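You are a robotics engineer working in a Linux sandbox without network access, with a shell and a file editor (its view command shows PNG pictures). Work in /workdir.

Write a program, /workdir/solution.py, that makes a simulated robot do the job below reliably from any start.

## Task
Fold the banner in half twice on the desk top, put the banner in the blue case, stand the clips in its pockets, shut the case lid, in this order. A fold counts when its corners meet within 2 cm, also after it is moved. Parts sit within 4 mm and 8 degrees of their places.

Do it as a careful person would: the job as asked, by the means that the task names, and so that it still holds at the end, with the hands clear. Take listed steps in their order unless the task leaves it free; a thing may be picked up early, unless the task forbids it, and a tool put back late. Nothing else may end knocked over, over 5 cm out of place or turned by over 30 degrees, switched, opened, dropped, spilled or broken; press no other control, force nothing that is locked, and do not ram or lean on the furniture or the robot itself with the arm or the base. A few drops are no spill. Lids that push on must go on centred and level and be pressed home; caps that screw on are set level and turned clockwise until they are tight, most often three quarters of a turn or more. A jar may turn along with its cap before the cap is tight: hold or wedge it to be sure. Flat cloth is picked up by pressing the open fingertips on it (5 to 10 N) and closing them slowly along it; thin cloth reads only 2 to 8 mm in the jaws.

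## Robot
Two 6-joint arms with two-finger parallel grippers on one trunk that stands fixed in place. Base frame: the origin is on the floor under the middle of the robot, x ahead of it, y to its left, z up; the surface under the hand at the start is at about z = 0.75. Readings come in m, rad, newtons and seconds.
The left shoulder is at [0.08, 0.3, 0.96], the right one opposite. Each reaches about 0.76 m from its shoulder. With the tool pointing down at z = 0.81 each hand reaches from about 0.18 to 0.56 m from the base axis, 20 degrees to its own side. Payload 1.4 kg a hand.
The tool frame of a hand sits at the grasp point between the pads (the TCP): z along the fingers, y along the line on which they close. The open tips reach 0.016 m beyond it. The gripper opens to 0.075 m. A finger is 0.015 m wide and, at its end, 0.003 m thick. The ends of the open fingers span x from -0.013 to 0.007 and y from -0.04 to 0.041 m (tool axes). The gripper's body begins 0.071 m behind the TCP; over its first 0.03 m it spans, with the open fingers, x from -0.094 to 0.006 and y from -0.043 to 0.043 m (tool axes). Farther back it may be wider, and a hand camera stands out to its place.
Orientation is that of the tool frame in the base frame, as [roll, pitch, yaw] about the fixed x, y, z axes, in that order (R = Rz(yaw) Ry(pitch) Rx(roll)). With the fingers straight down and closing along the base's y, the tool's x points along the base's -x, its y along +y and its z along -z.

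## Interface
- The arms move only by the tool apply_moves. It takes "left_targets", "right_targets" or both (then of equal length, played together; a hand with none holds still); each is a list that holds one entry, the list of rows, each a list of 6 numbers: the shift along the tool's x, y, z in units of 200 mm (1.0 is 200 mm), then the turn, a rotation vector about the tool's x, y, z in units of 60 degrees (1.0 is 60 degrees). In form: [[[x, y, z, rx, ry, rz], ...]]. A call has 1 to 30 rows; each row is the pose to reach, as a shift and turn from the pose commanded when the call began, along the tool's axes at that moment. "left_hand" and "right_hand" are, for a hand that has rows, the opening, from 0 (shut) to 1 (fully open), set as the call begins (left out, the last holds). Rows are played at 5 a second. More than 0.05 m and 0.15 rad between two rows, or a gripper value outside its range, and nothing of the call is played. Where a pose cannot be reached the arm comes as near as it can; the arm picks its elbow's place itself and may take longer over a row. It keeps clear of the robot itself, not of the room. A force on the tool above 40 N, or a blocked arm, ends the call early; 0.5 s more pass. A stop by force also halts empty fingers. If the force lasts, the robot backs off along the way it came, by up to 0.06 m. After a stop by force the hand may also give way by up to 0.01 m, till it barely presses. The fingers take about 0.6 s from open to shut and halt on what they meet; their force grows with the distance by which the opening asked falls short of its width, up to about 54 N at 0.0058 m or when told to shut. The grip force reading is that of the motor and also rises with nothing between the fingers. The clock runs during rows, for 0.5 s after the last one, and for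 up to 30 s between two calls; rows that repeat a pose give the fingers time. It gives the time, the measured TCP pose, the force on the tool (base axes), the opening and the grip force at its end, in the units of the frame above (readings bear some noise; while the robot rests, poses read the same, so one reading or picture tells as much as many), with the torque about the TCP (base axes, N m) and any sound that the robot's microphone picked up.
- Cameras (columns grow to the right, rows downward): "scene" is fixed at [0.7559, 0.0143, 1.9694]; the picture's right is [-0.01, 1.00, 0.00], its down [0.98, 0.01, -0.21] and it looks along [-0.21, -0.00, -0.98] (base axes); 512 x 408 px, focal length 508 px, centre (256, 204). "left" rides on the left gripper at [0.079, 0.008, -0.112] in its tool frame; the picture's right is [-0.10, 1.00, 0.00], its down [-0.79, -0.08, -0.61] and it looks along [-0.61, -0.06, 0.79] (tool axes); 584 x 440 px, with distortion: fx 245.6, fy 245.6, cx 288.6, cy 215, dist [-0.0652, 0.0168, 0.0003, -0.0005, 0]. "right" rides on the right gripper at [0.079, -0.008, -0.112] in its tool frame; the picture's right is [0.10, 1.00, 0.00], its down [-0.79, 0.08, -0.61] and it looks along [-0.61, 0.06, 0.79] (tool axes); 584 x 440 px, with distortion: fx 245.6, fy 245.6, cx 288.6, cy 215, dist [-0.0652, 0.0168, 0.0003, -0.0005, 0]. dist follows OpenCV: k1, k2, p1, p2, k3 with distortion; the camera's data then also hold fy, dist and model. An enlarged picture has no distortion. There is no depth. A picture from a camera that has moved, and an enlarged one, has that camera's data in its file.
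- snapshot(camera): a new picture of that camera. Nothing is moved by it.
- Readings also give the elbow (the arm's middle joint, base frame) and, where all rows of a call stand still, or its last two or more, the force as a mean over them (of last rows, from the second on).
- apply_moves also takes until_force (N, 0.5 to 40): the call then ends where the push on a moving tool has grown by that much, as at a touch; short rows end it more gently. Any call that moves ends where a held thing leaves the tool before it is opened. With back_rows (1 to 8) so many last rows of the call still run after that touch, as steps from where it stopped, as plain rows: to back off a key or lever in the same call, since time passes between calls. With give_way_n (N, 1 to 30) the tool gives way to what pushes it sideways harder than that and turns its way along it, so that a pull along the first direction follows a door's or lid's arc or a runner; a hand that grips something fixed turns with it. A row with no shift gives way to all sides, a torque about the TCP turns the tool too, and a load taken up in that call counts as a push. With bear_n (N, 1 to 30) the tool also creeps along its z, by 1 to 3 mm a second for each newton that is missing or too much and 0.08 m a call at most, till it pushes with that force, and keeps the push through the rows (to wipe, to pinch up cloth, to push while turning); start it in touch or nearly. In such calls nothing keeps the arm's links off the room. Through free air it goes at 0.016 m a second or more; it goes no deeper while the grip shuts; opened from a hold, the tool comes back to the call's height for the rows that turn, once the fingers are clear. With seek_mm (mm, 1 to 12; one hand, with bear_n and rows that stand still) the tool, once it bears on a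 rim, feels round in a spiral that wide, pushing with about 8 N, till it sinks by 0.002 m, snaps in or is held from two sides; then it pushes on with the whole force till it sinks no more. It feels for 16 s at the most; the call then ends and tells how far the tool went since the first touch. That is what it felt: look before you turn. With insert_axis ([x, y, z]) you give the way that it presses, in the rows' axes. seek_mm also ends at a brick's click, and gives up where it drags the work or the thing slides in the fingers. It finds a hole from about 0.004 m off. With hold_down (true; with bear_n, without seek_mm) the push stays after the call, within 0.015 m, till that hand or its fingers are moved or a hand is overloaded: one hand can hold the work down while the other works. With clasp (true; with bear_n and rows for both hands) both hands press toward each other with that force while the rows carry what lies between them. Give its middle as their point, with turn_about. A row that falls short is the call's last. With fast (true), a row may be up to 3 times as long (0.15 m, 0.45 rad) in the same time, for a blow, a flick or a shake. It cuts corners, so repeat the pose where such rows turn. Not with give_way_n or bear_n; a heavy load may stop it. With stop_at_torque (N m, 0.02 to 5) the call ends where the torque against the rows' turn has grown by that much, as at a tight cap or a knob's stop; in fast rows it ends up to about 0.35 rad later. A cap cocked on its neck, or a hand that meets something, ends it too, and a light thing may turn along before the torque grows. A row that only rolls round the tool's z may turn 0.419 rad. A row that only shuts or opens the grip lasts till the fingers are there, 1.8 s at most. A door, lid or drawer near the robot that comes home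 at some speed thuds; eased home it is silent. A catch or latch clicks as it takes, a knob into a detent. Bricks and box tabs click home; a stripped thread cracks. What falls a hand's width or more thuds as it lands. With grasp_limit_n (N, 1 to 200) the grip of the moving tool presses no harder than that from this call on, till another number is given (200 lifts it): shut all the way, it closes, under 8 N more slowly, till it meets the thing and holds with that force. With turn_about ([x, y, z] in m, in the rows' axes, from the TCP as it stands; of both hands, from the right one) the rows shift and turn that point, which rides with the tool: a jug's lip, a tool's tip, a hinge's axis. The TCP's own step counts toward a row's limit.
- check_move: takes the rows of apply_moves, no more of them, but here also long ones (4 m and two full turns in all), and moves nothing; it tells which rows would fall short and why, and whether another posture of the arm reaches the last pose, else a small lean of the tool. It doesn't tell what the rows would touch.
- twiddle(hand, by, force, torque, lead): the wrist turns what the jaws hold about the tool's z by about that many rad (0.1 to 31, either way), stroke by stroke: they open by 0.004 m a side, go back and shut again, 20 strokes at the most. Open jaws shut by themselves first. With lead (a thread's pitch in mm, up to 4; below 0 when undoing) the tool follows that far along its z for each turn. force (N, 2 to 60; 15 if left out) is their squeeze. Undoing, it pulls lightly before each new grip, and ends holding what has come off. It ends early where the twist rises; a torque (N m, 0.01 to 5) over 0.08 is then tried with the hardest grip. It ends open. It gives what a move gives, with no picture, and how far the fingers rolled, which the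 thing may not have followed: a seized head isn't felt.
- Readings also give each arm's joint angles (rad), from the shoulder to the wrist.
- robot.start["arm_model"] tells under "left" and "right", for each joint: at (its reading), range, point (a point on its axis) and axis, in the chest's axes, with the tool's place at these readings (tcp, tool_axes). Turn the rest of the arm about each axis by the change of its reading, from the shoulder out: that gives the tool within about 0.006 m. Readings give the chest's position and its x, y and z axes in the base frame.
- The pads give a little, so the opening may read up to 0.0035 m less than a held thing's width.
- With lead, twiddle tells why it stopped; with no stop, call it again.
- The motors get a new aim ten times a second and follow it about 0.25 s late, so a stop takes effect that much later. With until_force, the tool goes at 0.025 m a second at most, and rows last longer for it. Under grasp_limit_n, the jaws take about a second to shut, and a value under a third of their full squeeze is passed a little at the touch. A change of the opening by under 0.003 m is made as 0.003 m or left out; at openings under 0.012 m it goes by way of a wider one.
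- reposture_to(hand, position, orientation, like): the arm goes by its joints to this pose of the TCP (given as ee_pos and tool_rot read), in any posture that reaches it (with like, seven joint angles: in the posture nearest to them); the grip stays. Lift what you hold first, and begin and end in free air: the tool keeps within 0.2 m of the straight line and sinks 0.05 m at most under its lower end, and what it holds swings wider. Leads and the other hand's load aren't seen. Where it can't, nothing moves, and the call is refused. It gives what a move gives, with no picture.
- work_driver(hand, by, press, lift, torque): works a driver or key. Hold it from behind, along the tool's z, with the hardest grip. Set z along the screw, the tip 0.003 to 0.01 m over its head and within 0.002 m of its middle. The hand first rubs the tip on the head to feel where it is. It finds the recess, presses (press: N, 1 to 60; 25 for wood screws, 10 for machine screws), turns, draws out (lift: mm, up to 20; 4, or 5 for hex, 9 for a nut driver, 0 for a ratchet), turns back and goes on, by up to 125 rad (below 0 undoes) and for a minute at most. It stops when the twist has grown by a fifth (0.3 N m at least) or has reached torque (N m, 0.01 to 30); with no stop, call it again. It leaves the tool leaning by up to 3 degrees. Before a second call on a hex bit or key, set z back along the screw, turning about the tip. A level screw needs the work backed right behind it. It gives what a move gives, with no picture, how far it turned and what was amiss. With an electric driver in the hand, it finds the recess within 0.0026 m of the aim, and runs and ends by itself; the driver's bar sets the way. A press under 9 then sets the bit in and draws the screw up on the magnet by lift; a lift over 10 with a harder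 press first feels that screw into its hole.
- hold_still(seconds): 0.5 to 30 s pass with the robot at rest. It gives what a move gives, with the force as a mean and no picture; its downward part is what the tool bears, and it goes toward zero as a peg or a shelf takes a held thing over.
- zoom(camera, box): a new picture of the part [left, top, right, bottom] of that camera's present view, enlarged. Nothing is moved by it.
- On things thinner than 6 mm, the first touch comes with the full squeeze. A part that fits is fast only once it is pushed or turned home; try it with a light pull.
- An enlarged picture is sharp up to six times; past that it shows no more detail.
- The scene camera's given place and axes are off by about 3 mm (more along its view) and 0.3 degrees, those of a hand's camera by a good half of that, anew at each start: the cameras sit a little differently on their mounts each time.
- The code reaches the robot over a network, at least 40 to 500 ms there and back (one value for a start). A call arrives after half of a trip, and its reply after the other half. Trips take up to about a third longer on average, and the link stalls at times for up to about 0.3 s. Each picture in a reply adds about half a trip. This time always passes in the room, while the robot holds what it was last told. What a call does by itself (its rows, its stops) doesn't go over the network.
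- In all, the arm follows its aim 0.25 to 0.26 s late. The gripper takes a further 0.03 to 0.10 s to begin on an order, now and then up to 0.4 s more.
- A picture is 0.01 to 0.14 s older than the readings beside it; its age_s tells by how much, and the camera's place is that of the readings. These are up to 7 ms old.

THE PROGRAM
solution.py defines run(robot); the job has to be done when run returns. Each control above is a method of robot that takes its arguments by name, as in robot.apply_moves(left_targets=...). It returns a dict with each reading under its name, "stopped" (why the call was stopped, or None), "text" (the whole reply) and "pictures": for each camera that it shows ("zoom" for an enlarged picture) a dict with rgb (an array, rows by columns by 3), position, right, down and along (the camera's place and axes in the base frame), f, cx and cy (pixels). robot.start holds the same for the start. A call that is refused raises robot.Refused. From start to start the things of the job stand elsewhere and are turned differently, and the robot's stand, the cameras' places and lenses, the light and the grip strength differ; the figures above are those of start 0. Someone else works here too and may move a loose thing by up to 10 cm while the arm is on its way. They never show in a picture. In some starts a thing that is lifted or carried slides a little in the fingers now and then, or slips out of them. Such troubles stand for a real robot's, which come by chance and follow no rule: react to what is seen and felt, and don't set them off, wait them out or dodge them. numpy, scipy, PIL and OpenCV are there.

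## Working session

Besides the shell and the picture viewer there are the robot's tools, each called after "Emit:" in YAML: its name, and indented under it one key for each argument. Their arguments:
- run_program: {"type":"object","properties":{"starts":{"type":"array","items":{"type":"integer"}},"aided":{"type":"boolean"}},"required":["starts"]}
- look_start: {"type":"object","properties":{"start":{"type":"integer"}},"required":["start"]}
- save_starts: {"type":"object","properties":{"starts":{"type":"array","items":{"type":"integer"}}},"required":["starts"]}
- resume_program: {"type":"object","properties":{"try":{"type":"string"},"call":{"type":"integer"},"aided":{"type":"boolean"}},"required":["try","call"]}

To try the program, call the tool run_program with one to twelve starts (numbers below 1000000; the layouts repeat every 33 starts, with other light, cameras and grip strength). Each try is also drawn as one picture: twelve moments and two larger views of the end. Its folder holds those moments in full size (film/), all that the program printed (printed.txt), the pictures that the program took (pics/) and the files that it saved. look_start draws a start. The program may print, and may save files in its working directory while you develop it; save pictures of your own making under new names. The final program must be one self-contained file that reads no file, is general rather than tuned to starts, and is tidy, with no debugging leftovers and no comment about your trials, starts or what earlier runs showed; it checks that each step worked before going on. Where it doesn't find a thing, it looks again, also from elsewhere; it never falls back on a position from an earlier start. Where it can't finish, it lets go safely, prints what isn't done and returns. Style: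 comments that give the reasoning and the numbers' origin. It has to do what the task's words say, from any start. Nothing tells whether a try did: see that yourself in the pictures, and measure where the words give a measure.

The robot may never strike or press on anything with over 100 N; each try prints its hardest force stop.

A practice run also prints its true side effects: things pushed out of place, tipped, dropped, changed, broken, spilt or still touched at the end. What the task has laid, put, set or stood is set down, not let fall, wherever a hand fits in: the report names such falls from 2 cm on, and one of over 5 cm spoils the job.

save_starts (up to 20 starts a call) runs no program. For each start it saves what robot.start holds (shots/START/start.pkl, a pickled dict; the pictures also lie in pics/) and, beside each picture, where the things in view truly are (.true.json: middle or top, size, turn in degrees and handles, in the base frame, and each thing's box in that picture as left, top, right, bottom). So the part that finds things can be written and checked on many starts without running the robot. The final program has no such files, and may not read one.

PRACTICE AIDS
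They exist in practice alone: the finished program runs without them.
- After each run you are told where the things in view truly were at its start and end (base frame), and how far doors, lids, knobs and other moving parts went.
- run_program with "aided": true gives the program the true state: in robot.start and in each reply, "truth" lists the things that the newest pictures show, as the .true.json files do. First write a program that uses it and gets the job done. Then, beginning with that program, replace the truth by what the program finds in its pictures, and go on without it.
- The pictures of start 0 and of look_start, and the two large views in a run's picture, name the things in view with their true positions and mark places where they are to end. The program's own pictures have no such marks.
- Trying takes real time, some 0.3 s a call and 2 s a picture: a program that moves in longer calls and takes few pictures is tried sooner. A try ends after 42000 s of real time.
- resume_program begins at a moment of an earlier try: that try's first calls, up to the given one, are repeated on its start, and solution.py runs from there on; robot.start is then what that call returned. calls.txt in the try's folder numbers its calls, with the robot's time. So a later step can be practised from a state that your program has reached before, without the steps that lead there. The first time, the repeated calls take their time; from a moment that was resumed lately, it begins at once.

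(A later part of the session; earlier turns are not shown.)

Emit:
run_program:
  starts: [0,1,2,4,5,6,7,11,13,16,22,24]
  aided: true

```text
start 0: the program ran to its end; ended at 500 s after 293 calls; force stops 1, the hardest at 40 N; side effects: banner is still touched; picture: runs/030_start0/film.png
truly, at the start (base frame, m): banner middle [0.558, 0.104, 0.769], its own corners [[0.41, 0.13, 0.774], [0.492, 0.093, 0.751], [0.665, 0.091, 0.751], [0.648, 0.201, 0.751]], 28% lying open; desk top top [0.535, 0.01, 0.75], turned -90.0 degrees; banner case top [0.466, -0.315, 0.754], turned -90.0 degrees; orange banner clip middle [0.506, 0.49, 0.765], turned -175.0 degrees; orange banner clip middle [0.563, 0.251, 0.765], turned 34.0 degrees; orange banner clip middle [0.606, 0.327, 0.765], turned -106.0 degrees; orange banner clip middle [0.433, 0.323, 0.765], turned -97.0 degrees; case lid middle [0.601, -0.315, 0.924], turned to 105.0 degrees (shut 0.0, open 105.0); blue case middle [0.435, -0.315, 0.772], turned -90.0 degrees
truly, at the end (base frame, m): banner middle [0.497, 0.091, 0.753], its own corners [[0.615, 0.3, 0.754], [0.333, 0.249, 0.751], [0.409, -0.118, 0.751], [0.579, -0.046, 0.751]], 86% lying open; desk top top [0.535, 0.01, 0.75], turned -90.0 degrees; banner case top [0.474, -0.34, 0.754], turned -98.0 degrees; orange banner clip middle [0.506, 0.49, 0.765], turned -175.0 degrees; orange banner clip middle [0.559, 0.474, 0.765], turned 19.0 degrees; orange banner clip middle [0.37, 0.466, 0.765], turned -62.0 degrees; orange banner clip middle [0.297, 0.464, 0.765], turned -145.0 degrees; case lid middle [0.609, -0.358, 0.924], turned to 105.0 degrees (shut 0.0, open 105.0); blue case middle [0.444, -0.336, 0.772], turned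 -98.0 degrees
truly, parts that move: case lid turns from 0 (shut) to 105 (open) degrees: 105 at the start, 105 to 105 on the way, 105 at the end; right cable flap turns from 0 (shut) to 100 (open) degrees: -0 at the start, -0 to -0 on the way, -0 at the end

start 1: the program ran to its end; ended at 502 s after 370 calls; force stops 0; side effects: banner is still touched; picture: runs/030_start1/film.png
truly, at the start (base frame, m): banner middle [0.502, 0.054, 0.767], its own corners [[0.371, 0.095, 0.752], [0.44, 0.039, 0.752], [0.577, 0.075, 0.751], [0.599, 0.141, 0.752]], 26% lying open; desk top top [0.535, 0.01, 0.75], turned -90.0 degrees; banner case top [0.466, -0.315, 0.754], turned -90.0 degrees; orange banner clip middle [0.315, 0.32, 0.765], turned 0.0 degrees; orange banner clip middle [0.495, 0.275, 0.765], turned 41.0 degrees; orange banner clip middle [0.507, 0.459, 0.765], turned 25.0 degrees; orange banner clip middle [0.372, 0.443, 0.765], turned -131.0 degrees; case lid middle [0.601, -0.315, 0.924], turned to 105.0 degrees (shut 0.0, open 105.0); blue case middle [0.435, -0.315, 0.772], turned -90.0 degrees
truly, at the end (base frame, m): banner middle [0.478, 0.147, 0.752], its own corners [[0.356, 0.302, 0.765], [0.566, 0.343, 0.752], [0.562, -0.037, 0.773], [0.368, -0.042, 0.751]], 81% lying open; desk top top [0.535, 0.01, 0.75], turned -90.0 degrees; banner case top [0.465, -0.316, 0.754], turned -90.0 degrees; orange banner clip middle [0.293, 0.477, 0.765], turned 37.0 degrees; orange banner clip middle [0.422, 0.481, 0.765], turned 27.0 degrees; orange banner clip middle [0.507, 0.459, 0.765], turned 25.0 degrees; orange banner clip middle [0.372, 0.443, 0.765], turned -131.0 degrees; case lid middle [0.601, -0.316, 0.924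], turned to 105.0 degrees (shut 0.0, open 105.0); blue case middle [0.435, -0.316, 0.772], turned -90.0 degrees
truly, parts that move: case lid turns from 0 (shut) to 105 (open) degrees: 105 at the start, 97.6 to 105 on the way, 105 at the end; right cable flap turns from 0 (shut) to 100 (open) degrees: -0 at the start, -0 to -0 on the way, -0 at the end

start 2: the program ran to its end; ended at 501 s after 281 calls; force stops 0; side effects: banner is still touched; picture: runs/030_start2/film.png
truly, at the start (base frame, m): banner middle [0.403, 0.177, 0.772], its own corners [[0.264, 0.204, 0.766], [0.35, 0.17, 0.751], [0.477, 0.211, 0.751], [0.357, 0.166, 0.805]], 22% lying open; desk top top [0.485, 0.06, 0.75], turned -90.0 degrees; banner case top [0.416, -0.265, 0.754], turned -90.0 degrees; orange banner clip middle [0.333, 0.458, 0.765], turned 155.0 degrees; orange banner clip middle [0.248, 0.49, 0.765], turned 132.0 degrees; orange banner clip middle [0.393, 0.419, 0.765], turned -73.0 degrees; orange banner clip middle [0.65, 0.471, 0.765], turned 80.0 degrees; case lid middle [0.551, -0.265, 0.924], turned to 105.0 degrees (shut 0.0, open 105.0); blue case middle [0.385, -0.265, 0.772], turned -90.0 degrees; sheet of paper middle [0.37, 0.872, 0.75], its own corners [[0.483, 1.015, 0.75], [0.273, 1.026, 0.75], [0.257, 0.729, 0.75], [0.467, 0.718, 0.75]], 100% lying open; sheet of paper middle [0.455, 0.903, 0.751], its own corners [[0.61, 0.809, 0.75], [0.596, 1.018, 0.75], [0.3, 0.997, 0.751], [0.314, 0.788, 0.751]], 100% lying open
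truly, at the end (base frame, m): banner middle [0.342, 0.198, 0.811], its own corners [[0.266, 0.367, 0.847], [0.388, 0.323, 0.862], [0.379, 0.025, 0.771], [0.31, 0.048, 0.752]], 32% lying open; desk top top [0.485, 0.06, 0.75], turned -90.0 degrees; banner case top [0.416, -0.265, 0.754], turned -90.0 degrees; orange banner clip middle [0.333, 0.458, 0.765], turned 155.0 degrees; orange banner clip middle [0.248, 0.491, 0.765], turned 132.0 degrees; orange banner clip middle [0.295, 0.516, 0.765], turned -140.0 degrees; orange banner clip middle [0.65, 0.471, 0.765], turned 80.0 degrees; case lid middle [0.551, -0.265, 0.924], turned to 105.0 degrees (shut 0.0, open 105.0); blue case middle [0.385, -0.265, 0.772], turned -90.0 degrees; place card middle [0.3, -0.79, 0.751], turned -85.0 degrees
truly, parts that move: case lid turns from 0 (shut) to 105 (open) degrees: 105 at the start, 105 to 105 on the way, 105 at the end; right cable flap turns from 0 (shut) to 100 (open) degrees: -0 at the start, -0 to -0 on the way, -0 at the end

start 4: the program ran to its end; ended at 501 s after 358 calls; force stops 0; side effects: banner is still touched; picture: runs/030_start4/film.png
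truly, at the start (base frame, m): banner middle [0.518, 0.002, 0.77], its own corners [[0.384, 0.037, 0.776], [0.457, -0.007, 0.75], [0.636, -0.019, 0.751], [0.621, 0.103, 0.752]], 25% lying open; desk top top [0.585, -0.14, 0.75], turned -90.0 degrees; banner case top [0.516, -0.465, 0.754], turned -90.0 degrees; orange banner clip middle [0.538, 0.104, 0.765], turned 60.0 degrees; orange banner clip middle [0.405, 0.137, 0.765], turned 7.0 degrees; orange banner clip middle [0.371, 0.272, 0.765], turned 7.0 degrees; orange banner clip middle [0.447, 0.213, 0.765], turned -106.0 degrees; case lid middle [0.651, -0.465, 0.924], turned to 105.0 degrees (shut 0.0, open 105.0); blue case middle [0.485, -0.465, 0.772], turned -90.0 degrees; sheet of paper middle [0.47, 0.672, 0.75], its own corners [[0.583, 0.815, 0.75], [0.373, 0.826, 0.75], [0.357, 0.529, 0.75], [0.567, 0.518, 0.75]], 100% lying open; sheet of paper middle [0.555, 0.703, 0.751], its own corners [[0.71, 0.609, 0.75], [0.696, 0.818, 0.75], [0.4, 0.797, 0.751], [0.414, 0.588, 0.751]], 100% lying open
truly, at the end (base frame, m): banner middle [0.435, -0.132, 1.058], its own corners [[0.437, -0.151, 1.281], [0.432, -0.168, 1.083], [0.369, -0.159, 0.835], [0.509, -0.11, 0.905]], 12% lying open; desk top top [0.585, -0.14, 0.75], turned -90.0 degrees; banner case top [0.516, -0.465, 0.754], turned -90.0 degrees; orange banner clip middle [0.612, 0.313, 0.765], turned 5.0 degrees; orange banner clip middle [0.526, 0.314, 0.765], turned 5.0 degrees; orange banner clip middle [0.371, 0.272, 0.765], turned 7.0 degrees; orange banner clip middle [0.447, 0.308, 0.765], turned 3.0 degrees; case lid middle [0.651, -0.465, 0.924], turned to 105.0 degrees (shut 0.0, open 105.0); blue case middle [0.485, -0.465, 0.772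], turned -90.0 degrees
truly, parts that move: case lid turns from 0 (shut) to 105 (open) degrees: 105 at the start, 105 to 105 on the way, 105 at the end; right cable flap turns from 0 (shut) to 100 (open) degrees: -0 at the start, -0 to -0 on the way, -0 at the end; canister flap turns from 0 (shut) to 130 (open) degrees: -0 at the start, -0 to -0 on the way, -0 at the end

start 5: the program ran to its end; ended at 501 s after 299 calls; force stops 0; side effects: banner is still touched; picture: runs/030_start5/film.png
truly, at the start (base frame, m): banner middle [0.571, -0.041, 0.766], its own corners [[0.43, -0.028, 0.779], [0.504, -0.056, 0.752], [0.67, -0.058, 0.751], [0.693, 0.071, 0.751]], 32% lying open; desk top top [0.585, -0.14, 0.75], turned -90.0 degrees; banner case top [0.516, -0.465, 0.754], turned -90.0 degrees; orange banner clip middle [0.542, 0.171, 0.765], turned -94.0 degrees; orange banner clip middle [0.361, 0.077, 0.765], turned 74.0 degrees; orange banner clip middle [0.729, 0.115, 0.765], turned -40.0 degrees; orange banner clip middle [0.405, 0.329, 0.765], turned 99.0 degrees; case lid middle [0.651, -0.465, 0.924], turned to 105.0 degrees (shut 0.0, open 105.0); blue case middle [0.485, -0.465, 0.772], turned -90.0 degrees; sheet of paper middle [0.47, 0.672, 0.75], its own corners [[0.583, 0.815, 0.75], [0.373, 0.826, 0.75], [0.357, 0.529, 0.75], [0.567, 0.518, 0.75]], 100% lying open
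truly, at the end (base frame, m): banner middle [0.57, -0.002, 0.754], its own corners [[0.426, -0.188, 0.751], [0.64, -0.179, 0.752], [0.588, 0.114, 0.751], [0.492, 0.208, 0.75]], 72% lying open; desk top top [0.585, -0.14, 0.75], turned -90.0 degrees; banner case top [0.516, -0.465, 0.754], turned -90.0 degrees; orange banner clip middle [0.544, 0.323, 0.765], turned 3.0 degrees; orange banner clip middle [0.478, 0.326, 0.765], turned -176.0 degrees; orange banner clip middle [0.729, 0.115, 0.765], turned -40.0 degrees; orange banner clip middle [0.405, 0.329, 0.765], turned 99.0 degrees; case lid middle [0.651, -0.465, 0.924], turned to 105.0 degrees (shut 0.0, open 105.0); blue case middle [0.485, -0.465, 0.772], turned -90.0 degrees; right cable flap middle [0.892, 0.101, 0.752], turned to -0.0 degrees (shut 0.0, open 100.0)
truly, parts that move: case lid turns from 0 (shut) to 105 (open) degrees: 105 at the start, 105 to 105 on the way, 105 at the end; right cable flap turns from 0 (shut) to 100 (open) degrees: -0 at the start, -0 to -0 on the way, -0 at the end

start 6: the program ran to its end; ended at 500 s after 298 calls; force stops 0; side effects: none; picture: runs/030_start6/film.png
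truly, at the start (base frame, m): banner middle [0.586, 0.134, 0.766], its own corners [[0.461, 0.215, 0.751], [0.523, 0.143, 0.752], [0.676, 0.11, 0.751], [0.687, 0.161, 0.754]], 29% lying open; desk top top [0.535, 0.06, 0.75], turned -90.0 degrees; banner case top [0.466, -0.265, 0.754], turned -90.0 degrees; orange banner clip middle [0.454, 0.322, 0.765], turned 140.0 degrees; orange banner clip middle [0.333, 0.47, 0.765], turned 138.0 degrees; orange banner clip middle [0.721, 0.351, 0.765], turned -114.0 degrees; orange banner clip middle [0.581, 0.269, 0.765], turned 169.0 degrees; case lid middle [0.601, -0.265, 0.924], turned to 105.0 degrees (shut 0.0, open 105.0); blue case middle [0.435, -0.265, 0.772], turned -90.0 degrees
truly, at the end (base frame, m): banner middle [0.476, 0.198, 0.752], its own corners [[0.36, 0.408, 0.757], [0.559, 0.388, 0.752], [0.555, -0.011, 0.755], [0.33, 0.008, 0.759]], 85% lying open; desk top top [0.535, 0.06, 0.75], turned -90.0 degrees; banner case top [0.466, -0.265, 0.754], turned -90.0 degrees; orange banner clip middle [0.393, 0.509, 0.765], turned -147.0 degrees; orange banner clip middle [0.333, 0.47, 0.765], turned 138.0 degrees; orange banner clip middle [0.721, 0.351, 0.765], turned -114.0 degrees; orange banner clip middle [0.466, 0.509, 0.765], turned -62.0 degrees; case lid middle [0.601, -0.265, 0.924], turned to 105.0 degrees (shut 0.0, open 105.0); place card middle [0.35, -0.79, 0.751], turned -85.0 degrees; blue case middle [0.435, -0.265, 0.772], turned -90.0 degrees
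truly, parts that move: case lid turns from 0 (shut) to 105 (open) degrees: 105 at the start, 105 to 105 on the way, 105 at the end; right cable flap turns from 0 (shut) to 100 (open) degrees: -0 at the start, -0 to -0 on the way, -0 at the end

start 7: the program ran to its end; ended at 505 s after 322 calls; force stops 0; side effects: none; picture: runs/030_start7/film.png
truly, at the start (base frame, m): banner middle [0.59, 0.12, 0.768], its own corners [[0.455, 0.172, 0.764], [0.521, 0.113, 0.752], [0.703, 0.124, 0.751], [0.7, 0.203, 0.751]], 29% lying open; desk top top [0.535, 0.01, 0.75], turned -90.0 degrees; banner case top [0.466, -0.315, 0.754], turned -90.0 degrees; orange banner clip middle [0.304, 0.394, 0.765], turned 3.0 degrees; orange banner clip middle [0.606, 0.417, 0.765], turned -67.0 degrees; orange banner clip middle [0.298, 0.315, 0.765], turned -77.0 degrees; orange banner clip middle [0.426, 0.386, 0.765], turned 152.0 degrees; case lid middle [0.601, -0.315, 0.924], turned to 105.0 degrees (shut 0.0, open 105.0); blue case middle [0.435, -0.315, 0.772], turned -90.0 degrees
truly, at the end (base frame, m): banner middle [0.512, 0.119, 0.753], its own corners [[0.648, -0.078, 0.757], [0.374, -0.064, 0.759], [0.39, 0.324, 0.751], [0.616, 0.293, 0.768]], 84% lying open; desk top top [0.535, 0.01, 0.75], turned -90.0 degrees; orange banner clip middle [0.305, 0.469, 0.765], turned 37.0 degrees; orange banner clip middle [0.606, 0.417, 0.765], turned -67.0 degrees; orange banner clip middle [0.375, 0.472, 0.765], turned 30.0 degrees; orange banner clip middle [0.446, 0.476, 0.765], turned -154.0 degrees; case lid middle [0.601, -0.315, 0.924], turned to 105.0 degrees (shut 0.0, open 105.0); right cable flap middle [0.842, 0.251, 0.752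], turned to -0.0 degrees (shut 0.0, open 100.0); blue case middle [0.435, -0.315, 0.772], turned -90.0 degrees; table sign middle [0.939, 0.48, 0.804], turned 113.0 degrees
truly, parts that move: case lid turns from 0 (shut) to 105 (open) degrees: 105 at the start, 105 to 105 on the way, 105 at the end; right cable flap turns from 0 (shut) to 100 (open) degrees: -0 at the start, -0 to -0 on the way, -0 at the end

start 11: the program ran to its end; ended at 501 s after 352 calls; force stops 0; side effects: banner is still touched; picture: runs/030_start11/film.png
truly, at the start (base frame, m): banner middle [0.515, 0.154, 0.77], its own corners [[0.374, 0.198, 0.764], [0.46, 0.148, 0.75], [0.581, 0.185, 0.751], [0.543, 0.134, 0.765]], 23% lying open; desk top top [0.485, 0.06, 0.75], turned -90.0 degrees; banner case top [0.416, -0.265, 0.754], turned -90.0 degrees; orange banner clip middle [0.251, 0.35, 0.765], turned 163.0 degrees; orange banner clip middle [0.482, 0.289, 0.765], turned -169.0 degrees; orange banner clip middle [0.567, 0.352, 0.765], turned -169.0 degrees; orange banner clip middle [0.224, 0.464, 0.765], turned 79.0 degrees; case lid middle [0.551, -0.265, 0.924], turned to 105.0 degrees (shut 0.0, open 105.0); blue case middle [0.385, -0.265, 0.772], turned -90.0 degrees; sheet of paper middle [0.37, 0.872, 0.75], its own corners [[0.483, 1.015, 0.75], [0.273, 1.026, 0.75], [0.257, 0.729, 0.75], [0.467, 0.718, 0.75]], 100% lying open; sheet of paper middle [0.455, 0.903, 0.751], its own corners [[0.61, 0.809, 0.75], [0.596, 1.018, 0.75], [0.3, 0.997, 0.751], [0.314, 0.788, 0.751]], 100% lying open
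truly, at the end (base frame, m): banner middle [0.453, 0.171, 0.754], its own corners [[0.404, 0.371, 0.75], [0.532, 0.324, 0.751], [0.557, -0.044, 0.761], [0.316, 0.033, 0.758]], 77% lying open; desk top top [0.485, 0.06, 0.75], turned -90.0 degrees; banner case top [0.416, -0.265, 0.754], turned -90.0 degrees; orange banner clip middle [0.278, 0.507, 0.765], turned 141.0 degrees; orange banner clip middle [0.367, 0.513, 0.765], turned -141.0 degrees; orange banner clip middle [0.46, 0.513, 0.765], turned -149.0 degrees; orange banner clip middle [0.224, 0.464, 0.765], turned 79.0 degrees; case lid middle [0.551, -0.265, 0.924], turned to 105.0 degrees (shut 0.0, open 105.0); blue case middle [0.385, -0.265, 0.772], turned -90.0 degrees; right cable flap middle [0.792, 0.301, 0.752], turned to -0.0 degrees (shut 0.0, open 100.0)
truly, parts that move: case lid turns from 0 (shut) to 105 (open) degrees: 105 at the start, 105 to 105 on the way, 105 at the end; right cable flap turns from 0 (shut) to 100 (open) degrees: -0 at the start, -0 to -0 on the way, -0 at the end

start 13: the program ran to its end; ended at 501 s after 304 calls; force stops 0; side effects: banner is still touched; picture: runs/030_start13/film.png
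truly, at the start (base frame, m): banner middle [0.577, 0.269, 0.772], its own corners [[0.463, 0.358, 0.768], [0.511, 0.295, 0.751], [0.641, 0.271, 0.751], [0.55, 0.27, 0.801]], 23% lying open; desk top top [0.535, 0.21, 0.75], turned -90.0 degrees; banner case top [0.466, -0.115, 0.754], turned -90.0 degrees; orange banner clip middle [0.415, 0.672, 0.765], turned 101.0 degrees; orange banner clip middle [0.465, 0.528, 0.765], turned 62.0 degrees; orange banner clip middle [0.305, 0.642, 0.765], turned 136.0 degrees; orange banner clip middle [0.424, 0.595, 0.765], turned -1.0 degrees; case lid middle [0.601, -0.115, 0.924], turned to 105.0 degrees (shut 0.0, open 105.0); blue case middle [0.435, -0.115, 0.772], turned -90.0 degrees; place card middle [0.35, -0.64, 0.751], turned -85.0 degrees
truly, at the end (base frame, m): banner middle [0.259, 0.311, 0.974], its own corners [[0.243, 0.484, 1.1], [0.279, 0.511, 0.867], [0.248, 0.121, 0.816], [0.244, 0.124, 1.098]], 14% lying open; desk top top [0.535, 0.21, 0.75], turned -90.0 degrees; banner case top [0.466, -0.115, 0.754], turned -90.0 degrees; orange banner clip middle [0.415, 0.672, 0.765], turned 101.0 degrees; orange banner clip middle [0.555, 0.666, 0.765], turned 36.0 degrees; orange banner clip middle [0.305, 0.642, 0.765], turned 136.0 degrees; orange banner clip middle [0.485, 0.668, 0.765], turned 42.0 degrees; case lid middle [0.601, -0.115, 0.924], turned to 105.0 degrees (shut 0.0, open 105.0)
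truly, parts that move: case lid turns from 0 (shut) to 105 (open) degrees: 105 at the start, 105 to 105 on the way, 105 at the end; right cable flap turns from 0 (shut) to 100 (open) degrees: -0 at the start, -0 to -0 on the way, -0 at the end

start 16: the program ran to its end; ended at 503 s after 344 calls; force stops 4, the hardest at 40 N; side effects: banner is still touched; picture: runs/030_start16/film.png
truly, at the start (base frame, m): banner middle [0.549, -0.15, 0.768], its own corners [[0.43, -0.039, 0.76], [0.481, -0.119, 0.752], [0.619, -0.169, 0.751], [0.628, -0.154, 0.779]], 30% lying open; desk top top [0.535, -0.19, 0.75], turned -90.0 degrees; banner case top [0.466, -0.515, 0.754], turned -90.0 degrees; orange banner clip middle [0.374, 0.218, 0.765], turned 79.0 degrees; orange banner clip middle [0.294, 0.238, 0.765], turned 21.0 degrees; orange banner clip middle [0.278, 0.095, 0.765], turned -92.0 degrees; orange banner clip middle [0.437, 0.115, 0.765], turned 17.0 degrees; case lid middle [0.601, -0.515, 0.924], turned to 105.0 degrees (shut 0.0, open 105.0); blue case middle [0.435, -0.515, 0.772], turned -90.0 degrees; sheet of paper middle [0.42, 0.622, 0.75], its own corners [[0.533, 0.765, 0.75], [0.323, 0.776, 0.75], [0.307, 0.479, 0.75], [0.517, 0.468, 0.75]], 100% lying open; sheet of paper middle [0.505, 0.653, 0.751], its own corners [[0.66, 0.559, 0.75], [0.646, 0.768, 0.75], [0.35, 0.747, 0.751], [0.364, 0.538, 0.751]], 100% lying open; wipes canister middle [0.795, 0.492, 0.963], turned 57.0 degrees
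truly, at the end (base frame, m): banner middle [0.376, -0.159, 1.128], its own corners [[0.371, -0.099, 1.204], [0.406, -0.129, 1.173], [0.315, -0.193, 0.918], [0.371, -0.164, 0.946]], 11% lying open; desk top top [0.535, -0.19, 0.75], turned -90.0 degrees; banner case top [0.466, -0.515, 0.754], turned -90.0 degrees; orange banner clip middle [0.411, 0.235, 0.765], turned 46.0 degrees; orange banner clip middle [0.294, 0.236, 0.765], turned 18.0 degrees; orange banner clip middle [0.411, 0.28, 0.765], turned -3.0 degrees; orange banner clip middle [0.472, 0.287, 0.765], turned -2.0 degrees; case lid middle [0.601, -0.515, 0.924], turned to 105.0 degrees (shut 0.0, open 105.0); blue case middle [0.435, -0.515, 0.772], turned -90.0 degrees
truly, parts that move: case lid turns from 0 (shut) to 105 (open) degrees: 105 at the start, 105 to 105 on the way, 105 at the end; right cable flap turns from 0 (shut) to 100 (open) degrees: -0 at the start, -0 to -0 on the way, -0 at the end

start 22: the program ran to its end; ended at 501 s after 340 calls; force stops 0; side effects: banner is still touched; picture: runs/030_start22/film.png
truly, at the start (base frame, m): banner middle [0.576, 0.241, 0.776], its own corners [[0.449, 0.252, 0.764], [0.527, 0.222, 0.751], [0.679, 0.235, 0.751], [0.529, 0.251, 0.796]], 20% lying open; desk top top [0.585, 0.11, 0.75], turned -90.0 degrees; banner case top [0.516, -0.215, 0.754], turned -90.0 degrees; orange banner clip middle [0.548, 0.368, 0.765], turned -28.0 degrees; orange banner clip middle [0.51, 0.431, 0.765], turned 24.0 degrees; orange banner clip middle [0.391, 0.423, 0.765], turned 112.0 degrees; orange banner clip middle [0.683, 0.386, 0.765], turned 155.0 degrees; case lid middle [0.651, -0.215, 0.924], turned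 to 105.0 degrees (shut 0.0, open 105.0); blue case middle [0.485, -0.215, 0.772], turned -90.0 degrees; sheet of paper middle [0.47, 0.922, 0.75], its own corners [[0.583, 1.065, 0.75], [0.373, 1.076, 0.75], [0.357, 0.779, 0.75], [0.567, 0.768, 0.75]], 100% lying open
truly, at the end (base frame, m): banner middle [0.418, 0.256, 0.815], its own corners [[0.503, 0.372, 0.965], [0.429, 0.368, 0.799], [0.437, 0.151, 0.751], [0.494, 0.161, 0.779]], 33% lying open; desk top top [0.585, 0.11, 0.75], turned -90.0 degrees; banner case top [0.516, -0.215, 0.754], turned -90.0 degrees; orange banner clip middle [0.509, 0.567, 0.765], turned 32.0 degrees; orange banner clip middle [0.436, 0.572, 0.765], turned 37.0 degrees; orange banner clip middle [0.582, 0.559, 0.765], turned -151.0 degrees; case lid middle [0.651, -0.215, 0.924], turned to 105.0 degrees (shut 0.0, open 105.0); blue case middle [0.485, -0.215, 0.772], turned -90.0 degrees
truly, parts that move: case lid turns from 0 (shut) to 105 (open) degrees: 105 at the start, 105 to 105 on the way, 105 at the end; right cable flap turns from 0 (shut) to 100 (open) degrees: -0 at the start, -0 to -0 on the way, -0 at the end

start 24: the program ran to its end; ended at 501 s after 360 calls; force stops 0; side effects: banner is still touched; picture: runs/030_start24/film.png
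truly, at the start (base frame, m): banner middle [0.439, 0.193, 0.768], its own corners [[0.354, 0.311, 0.776], [0.39, 0.231, 0.752], [0.498, 0.137, 0.751], [0.498, 0.192, 0.751]], 26% lying open; desk top top [0.485, 0.16, 0.75], turned -90.0 degrees; banner case top [0.416, -0.165, 0.754], turned -90.0 degrees; orange banner clip middle [0.589, 0.512, 0.765], turned 33.0 degrees; orange banner clip middle [0.233, 0.399, 0.765], turned -40.0 degrees; orange banner clip middle [0.422, 0.415, 0.765], turned -89.0 degrees; orange banner clip middle [0.348, 0.501, 0.765], turned 169.0 degrees; case lid middle [0.551, -0.165, 0.924], turned to 105.0 degrees (shut 0.0, open 105.0); blue case middle [0.385, -0.165, 0.772], turned -90.0 degrees; place card middle [0.3, -0.69, 0.751], turned -85.0 degrees; right cable flap middle [0.792, 0.401, 0.752], turned to -0.0 degrees (shut 0.0, open 100.0)
truly, at the end (base frame, m): banner middle [0.241, 0.257, 0.976], its own corners [[0.202, 0.073, 1.094], [0.222, 0.067, 0.833], [0.3, 0.46, 0.859], [0.259, 0.423, 1.113]], 16% lying open; desk top top [0.485, 0.16, 0.75], turned -90.0 degrees; banner case top [0.416, -0.165, 0.754], turned -90.0 degrees; orange banner clip middle [0.456, 0.639, 0.765], turned 42.0 degrees; orange banner clip middle [0.245, 0.617, 0.765], turned -29.0 degrees; orange banner clip middle [0.385, 0.621, 0.765], turned -135.0 degrees; orange banner clip middle [0.319, 0.62, 0.765], turned -128.0 degrees; case lid middle [0.551, -0.165, 0.924], turned to 105.0 degrees (shut 0.0, open 105.0)
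truly, parts that move: case lid turns from 0 (shut) to 105 (open) degrees: 105 at the start, 105 to 105 on the way, 105 at the end; right cable flap turns from 0 (shut) to 100 (open) degrees: -0 at the start, -0 to -0 on the way, -0 at the end; canister flap turns from 0 (shut) to 130 (open) degrees: -0 at the start, -0 to -0 on the way, -0 at the end
```

```bash
cd /workdir; for s in 0 1 2 4 5 6; do echo "== $s"; grep -E "ROUND|taut [0-9]|CORNERS|FOLD|STOW|STOP|Trace|KIND|variant" runs/030_start$s/log.txt | sed 's/|[0-9]*\]/]/' | cut -c1-130; done
```

```text
== 0
[27.8] variant 0 0
[27.8] ROUND diagonal
[180.2] taut 492
[224.3] taut 362
[250.6] CORNERS pass nl0:7/2/1 nr3:18/17/1 fl1:31/45/22 fr2:36/38/1 far [12,13,13]
[315.6] CORNERS pass nl0:16/10/1 nr3:22/22/1 fl1:29/32/13 fr2:16/19/1 far [10,10,10]
[381.3] CORNERS last nl0:21/17/3 nr3:18/20/1 fl1:24/24/13 fr2:13/15/1 far [10,9,8]
[409.3] CORNERS chiselled nl0:13/14/5 nr3:8/8/1 fl1:18/24/13 fr2:36/40/1 far [19,23,20]
[409.3] ROUND edge
[419.8] STOP row 1 (left hand): the held thing left the tool
[433.0] taut 378
[451.1] STOP row 3 (left hand): FORCE 40 N (the readings are from after the stop) ([0.5866, 0.2962, 0.7841], [-5.4, -0.5, 0.8], [-
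[458.2] CORNERS pass nl1:6/4/1 nr2:11/10/1 fl0:26/29/26 fr3:57/85/1 far [42,44,53]
== 1
[21.7] variant 1 3
[21.7] ROUND diagonal
[93.5] taut 506
[119.3] STOP row 1 (left hand): the held thing left the tool
[131.3] taut 383
[154.8] CORNERS pass nl0:3/5/8 nr3:9/10/1 fl1:30/39/16 fr2:23/30/15 far [9,10,9]
[196.1] CORNERS pass nl0:6/5/7 nr3:17/18/1 fl1:36/39/19 fr2:21/25/8 far [14,16,11]
[248.9] CORNERS last nl0:2/4/6 nr3:18/21/1 fl1:34/35/19 fr2:13/15/6 far [13,13,8]
[272.3] CORNERS chiselled nl0:1/5/6 nr3:22/25/1 fl1:30/29/18 fr2:16/16/7 far [19,22,20]
[272.3] KIND 1 True
[272.3] ROUND edge
[279.8] STOP row 1 (left hand): the held thing left the tool
[289.1] taut 265
[311.0] ROUND edge
[316.8] STOP row 1 (left hand): the held thing left the tool
[318.8] STOP row 1 (right hand): the held thing left the tool
[328.1] taut 337
[350.3] ROUND edge
[356.9] STOP row 1 (right hand): the held thing left the tool
[367.6] taut 379
[389.7] ROUND edge
[395.7] STOP row 1 (right hand): the held thing left the tool
[397.5] STOP row 1 (left hand): the held thing left the tool
[407.5] taut 370
[429.6] CORNERS pass nl0:11/8/4 nr3:13/14/1 fl1:44/65/4 fr2:48/76/23 far [47,46,46]
[466.8] ROUND diagonal
[474.4] STOP row 1 (left hand): the held thing left the tool
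[493.2] ROUND edge
[499.9] STOP row 1 (left hand): the held thing left the tool
== 2
[29.0] variant 2 0
[29.0] ROUND diagonal
[101.9] taut 441
[151.7] taut 361
[189.6] taut 369
[224.9] STOP row 1 (left hand): the held thing left the tool
[227.2] STOP row 1 (left hand): the held thing left the tool
[240.9] taut 397
[268.4] ROUND diagonal
[322.7] taut 496
[368.2] taut 352
[389.3] STOP row 14 (left hand): the arm was blocked ([0.1405, 0.4835, 0.992], [-1.6, -1.7, -2.2], [-1.08, -0.02, 0.0, 1.82, 1.44,
[396.9] ROUND diagonal
[445.9] taut 340
[484.2] taut 396
== 4
[22.4] variant 0 3
[22.4] ROUND diagonal
[114.3] taut 391
[149.1] taut 493
[186.4] taut 377
[209.0] ROUND diagonal
[251.3] taut 468
[296.7] taut 338
[315.8] ROUND edge
[342.8] taut 369
[363.1] ROUND edge
[370.1] STOP row 1 (right hand): the held thing left the tool
[380.9] taut 379
[403.0] ROUND edge
[419.8] taut 369
[439.9] ROUND edge
[447.3] STOP row 1 (right hand): the held thing left the tool
[456.6] taut 360
[477.4] ROUND diagonal
== 5
[27.5] variant 1 0
[27.5] ROUND diagonal
[119.6] taut 422
[160.0] taut 495
[204.4] taut 381
[229.2] ROUND diagonal
[253.6] STOP row 9 (left hand): the held thing left the tool
[262.8] ROUND diagonal
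[315.9] taut 493
[361.4] taut 373
[383.7] CORNERS pass nl2:8/8/1 nr1:16/22/1 fl3:41/60/17 fr0:40/52/28 far [42,43,44]
[428.8] CORNERS pass nl2:18/16/1 nr1:26/32/1 fl3:25/25/15 fr0:26/37/20 far [9,8,8]
[428.8] KIND 1 True
[428.8] ROUND edge
[444.1] STOP row 3 (left hand): the held thing left the tool
[467.3] taut 252
[492.0] ROUND edge
== 6
[26.8] variant 2 3
[26.8] ROUND diagonal
[102.4] STOP row 1 (right hand): the held thing left the tool
[119.0] taut 488
[161.9] taut 377
[187.7] CORNERS pass nl0:10/14/2 nr3:7/2/1 fl1:56/88/2 fr2:50/69/30 far [58,54,48]
[253.3] ROUND edge
[263.7] STOP row 1 (left hand): the held thing left the tool
[277.0] taut 380
[302.9] CORNERS pass nl1:14/18/1 nr2:13/8/1 fl0:43/61/36 fr3:38/35/20 far [42,41,33]
[367.9] CORNERS pass nl1:13/18/1 nr2:25/22/1 fl0:16/21/1 fr3:26/19/9 far [9,10,7]
[435.0] CORNERS last nl1:14/19/1 nr2:19/15/1 fl0:14/20/2 fr3:23/18/7 far [8,9,7]
[451.2] CORNERS chiselled nl1:9/14/1 nr2:30/26/1 fl0:35/43/1 fr3:25/26/7 far [17,24,20]
[451.2] KIND 2 True
[451.2] ROUND edge
[461.8] STOP row 1 (left hand): the held thing left the tool
[475.4] taut 353
```

```bash
cd /workdir; for s in 7 11 13 16 22 24; do echo "== $s"; grep -E "ROUND|taut [0-9]|CORNERS|FOLD|STOW|FORCE|Trace|KIND|variant" runs/030_start$s/log.txt | sed 's/|[0-9]*\]/]/' | cut -c1-110; done; ls runs/030_start0; cat dev/shots.py
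```

```text
== 7
[25.7] variant 0 0
[25.7] ROUND diagonal
[124.9] taut 319
[161.1] taut 369
[197.9] taut 448
[238.4] taut 350
[263.0] ROUND diagonal
[295.6] ROUND diagonal
[345.4] taut 492
[386.9] taut 375
[409.3] ROUND edge
[430.1] taut 376
[454.1] CORNERS pass nl2:11/10/1 nr1:17/22/12 fl3:40/62/18 fr0:43/62/32 far [45,44,47]
[499.1] CORNERS pass nl2:18/17/1 nr1:22/26/9 fl3:46/69/18 fr0:19/23/7 far [47,47,30]
== 11
[22.1] variant 1 3
[22.1] ROUND diagonal
[105.6] ROUND diagonal
[143.2] taut 373
[177.9] taut 471
[206.4] ROUND diagonal
[247.4] taut 412
[275.5] taut 324
[306.4] taut 375
[337.9] taut 460
[378.5] taut 375
[400.7] ROUND edge
[428.4] taut 361
[449.5] ROUND edge
[467.5] taut 354
[489.7] ROUND edge
== 13
[28.0] variant 2 0
[28.0] ROUND diagonal
[115.3] taut 342
[150.3] taut 375
[188.0] taut 397
[236.3] taut 349
[262.2] ROUND edge
[284.5] taut 361
[309.5] CORNERS pass nl0:13/6/1 nr3:15/13/11 fl1:52/88/9 fr2:37/75/2 far [47,41,40]
[385.8] CORNERS pass nl0:21/14/1 nr3:19/16/8 fl1:60/104/6 fr2:42/80/2 far [47,44,42]
[468.1] ROUND edge
[493.8] taut 357
== 16
[23.6] variant 0 3
[23.6] ROUND diagonal
[105.4] taut 474
[145.8] taut 377
[172.5] CORNERS pass nl0:6/15/1 nr3:10/25/3 fl1:31/19/10 fr2:27/37/19 far [8,9,8]
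[184.7] STOP row 7 (right hand): FORCE 40 N (the readings are from after the stop) ([0.5653, -0.1707, 0.8155],
[205.5] CORNERS pass nl0:5/16/1 nr3:7/20/3 fl1:24/15/6 fr2:14/18/13 far [6,6,5]
[234.7] CORNERS last nl0:7/18/1 nr3:10/23/3 fl1:27/18/5 fr2:17/20/14 far [6,6,5]
[257.4] CORNERS chiselled nl0:20/18/1 nr3:2/8/3 fl1:25/13/4 fr2:38/35/12 far [25,27,26]
[257.4] ROUND edge
[287.3] taut 343
[310.6] ROUND edge
[316.7] STOP row 1 (left hand): FORCE 40 N (the readings are from after the stop) ([0.3931, 0.1612, 0.7669], [
[325.1] ROUND edge
[342.4] taut 358
[358.8] STOP row 1 (right hand): FORCE 40 N (the readings are from after the stop) ([0.602, -0.2097, 0.7889], 
[364.6] ROUND edge
[384.1] taut 370
[399.4] STOP row 1 (right hand): FORCE 40 N (the readings are from after the stop) ([0.5913, -0.2175, 0.785], 
[407.0] ROUND diagonal
[460.3] taut 422
[491.4] taut 370
== 22
[25.0] variant 1 0
[25.0] ROUND diagonal
[137.5] taut 475
[185.9] taut 347
[208.6] ROUND edge
[239.8] taut 363
[262.1] CORNERS pass nl1:19/14/1 nr2:12/13/2 fl0:33/31/34 fr3:34/46/19 far [7,5,3]
[307.8] CORNERS pass nl1:25/19/1 nr2:21/19/1 fl0:12/8/10 fr3:28/28/17 far [7,7,6]
[337.1] CORNERS last nl1:10/4/1 nr2:16/15/1 fl0:10/6/8 fr3:27/26/17 far [5,5,5]
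[366.2] CORNERS chiselled nl1:9/4/1 nr2:22/20/1 fl0:18/12/9 fr3:20/19/14 far [15,16,15]
[366.2] KIND 1 True
[366.2] ROUND edge
[385.2] taut 252
[398.3] ROUND diagonal
[449.7] taut 390
[480.3] taut 371
== 24
[23.2] variant 2 3
[23.2] ROUND diagonal
[115.6] ROUND diagonal
[157.8] taut 392
[192.0] taut 443
[206.6] ROUND diagonal
[246.8] taut 375
[279.6] taut 445
[318.8] taut 357
[342.0] CORNERS pass nl3:23/16/4 nr0:10/9/7 fl2:25/33/14 fr1:38/58/18 far [15,12,11]
[400.1] CORNERS pass nl3:23/16/4 nr0:14/8/12 fl2:19/33/6 fr1:32/35/15 far [12,10,13]
[452.2] CORNERS last nl3:20/13/4 nr0:18/11/15 fl2:18/29/16 fr1:25/30/15 far [9,11,13]
[477.8] CORNERS chiselled nl3:14/15/4 nr0:0/18/11 fl2:22/25/13 fr1:34/38/15 far [15,18,21]
[477.8] KIND 2 True
[477.8] ROUND edge
[495.7] taut 312
calls.txt
ck_cal.pkl
film
film.png
log.txt
pics
printed.txt
shot01.jpg
shot02.jpg
shot03.jpg
shot04.jpg
shot05.jpg
shot06.jpg
shot07.jpg
shot08.jpg
shot09.jpg
shot10.jpg
shot11.jpg
shot12.jpg
shot13.jpg
shot14.jpg
shot15.jpg
shot16.jpg
shot17.jpg
solution.py
view01.jpg
view02.jpg
view03.jpg
view04.jpg
view05.jpg
view06.jpg
view07.jpg
view08.jpg
view09.jpg
view10.jpg
import sys,glob,cv2,numpy as np
R,cols,W=sys.argv[1],int(sys.argv[2]),int(sys.argv[3])
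fs=[f for r in R.split(',') for f in sorted(glob.glob(f'/workdir/runs/{r}/'+(sys.argv[4] if len(sys.argv)>4 else 'shot*.jpg')))]
ims=[]
for f in fs:
    i=cv2.imread(f); k=W/max(i.shape[:2]); i=cv2.resize(i,None,fx=k,fy=k,interpolation=cv2.INTER_AREA); o=np.zeros((W,W,3),np.uint8); o[:len(i),:i.shape[1]]=i[:W,:W]
    if '*' in R or ',' in R: cv2.putText(o,f.split('/')[-2][4:],(3,W-5),0,.45,(0,255,255),1)
    ims.append(o)
ims+=[ims[0]*0]*(-len(ims)%cols)
cv2.imwrite('/workdir/v/a.png',np.vstack([np.hstack(ims[k:k+cols]) for k in range(0,len(ims),cols)])); print(len(fs))
```

```bash
cd /workdir; python3 dev/shots.py 030_start0,030_start1 6 300 'view*.jpg'
```

```text
30
```

View /workdir/v/a.png

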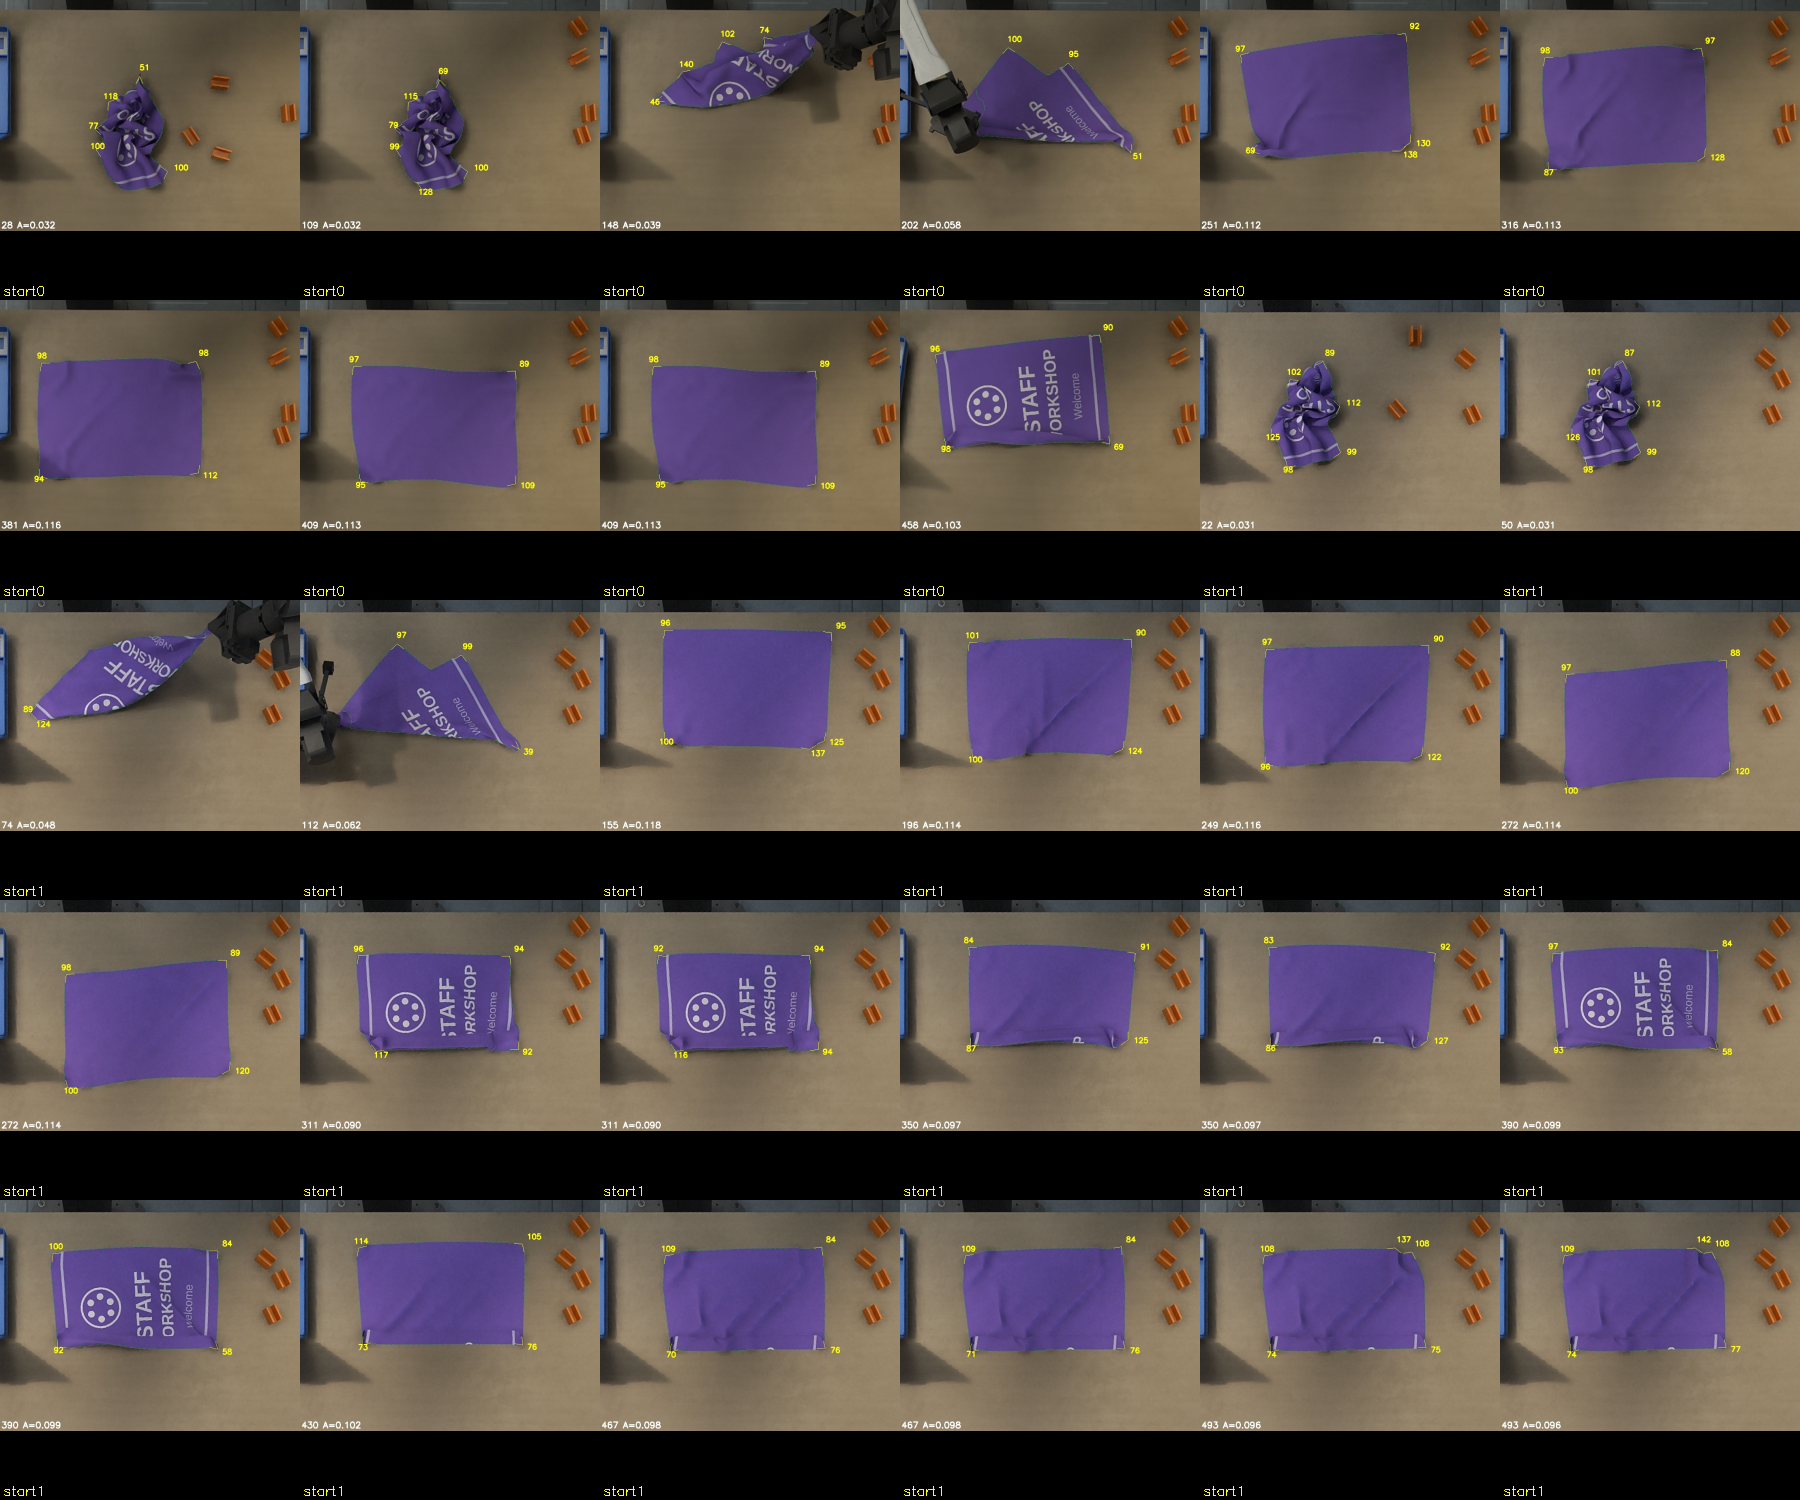

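```bash
cd /workdir; cat > dev/views.py <<'E'
import sys,glob,cv2,numpy as np
# views.py RUN starts cols W : one row per start, duplicates dropped
R,S,cols,W=sys.argv[1],sys.argv[2].split(','),int(sys.argv[3]),int(sys.argv[4]); skip=int(sys.argv[5]) if len(sys.argv)>5 else 2
rows=[]; H=int(W*.66)
for s in S:
    ims=[];prev=None
    for f in sorted(glob.glob(f'/workdir/runs/{R}_start{s}/view*.jpg'))[skip:]:
        i=cv2.imread(f); k=W/i.shape[1]; i=cv2.resize(i,None,fx=k,fy=k,interpolation=cv2.INTER_AREA)
        o=np.zeros((H,W,3),np.uint8); o[:min(H,len(i))]=i[:H,:W]; o[-14:,:W//2]=i[-14:,:W//2]
        if prev is not None and (np.abs(o.astype(int)-prev).max(2)>40).mean()<0.004: continue
        prev=o.astype(int); o=o.copy(); cv2.putText(o,s,(W-25,H-4),0,.45,(0,255,255),1); ims.append(o)
    rows+=ims
rows+=[rows[0]*0]*(-len(rows)%cols)
cv2.imwrite('/workdir/v/a.png',np.vstack([np.hstack(rows[k:k+cols]) for k in range(0,len(rows),cols)])); print(len(rows))
E
python3 dev/views.py 030 2,4,5,6,7 8 240
```

```text
56
```

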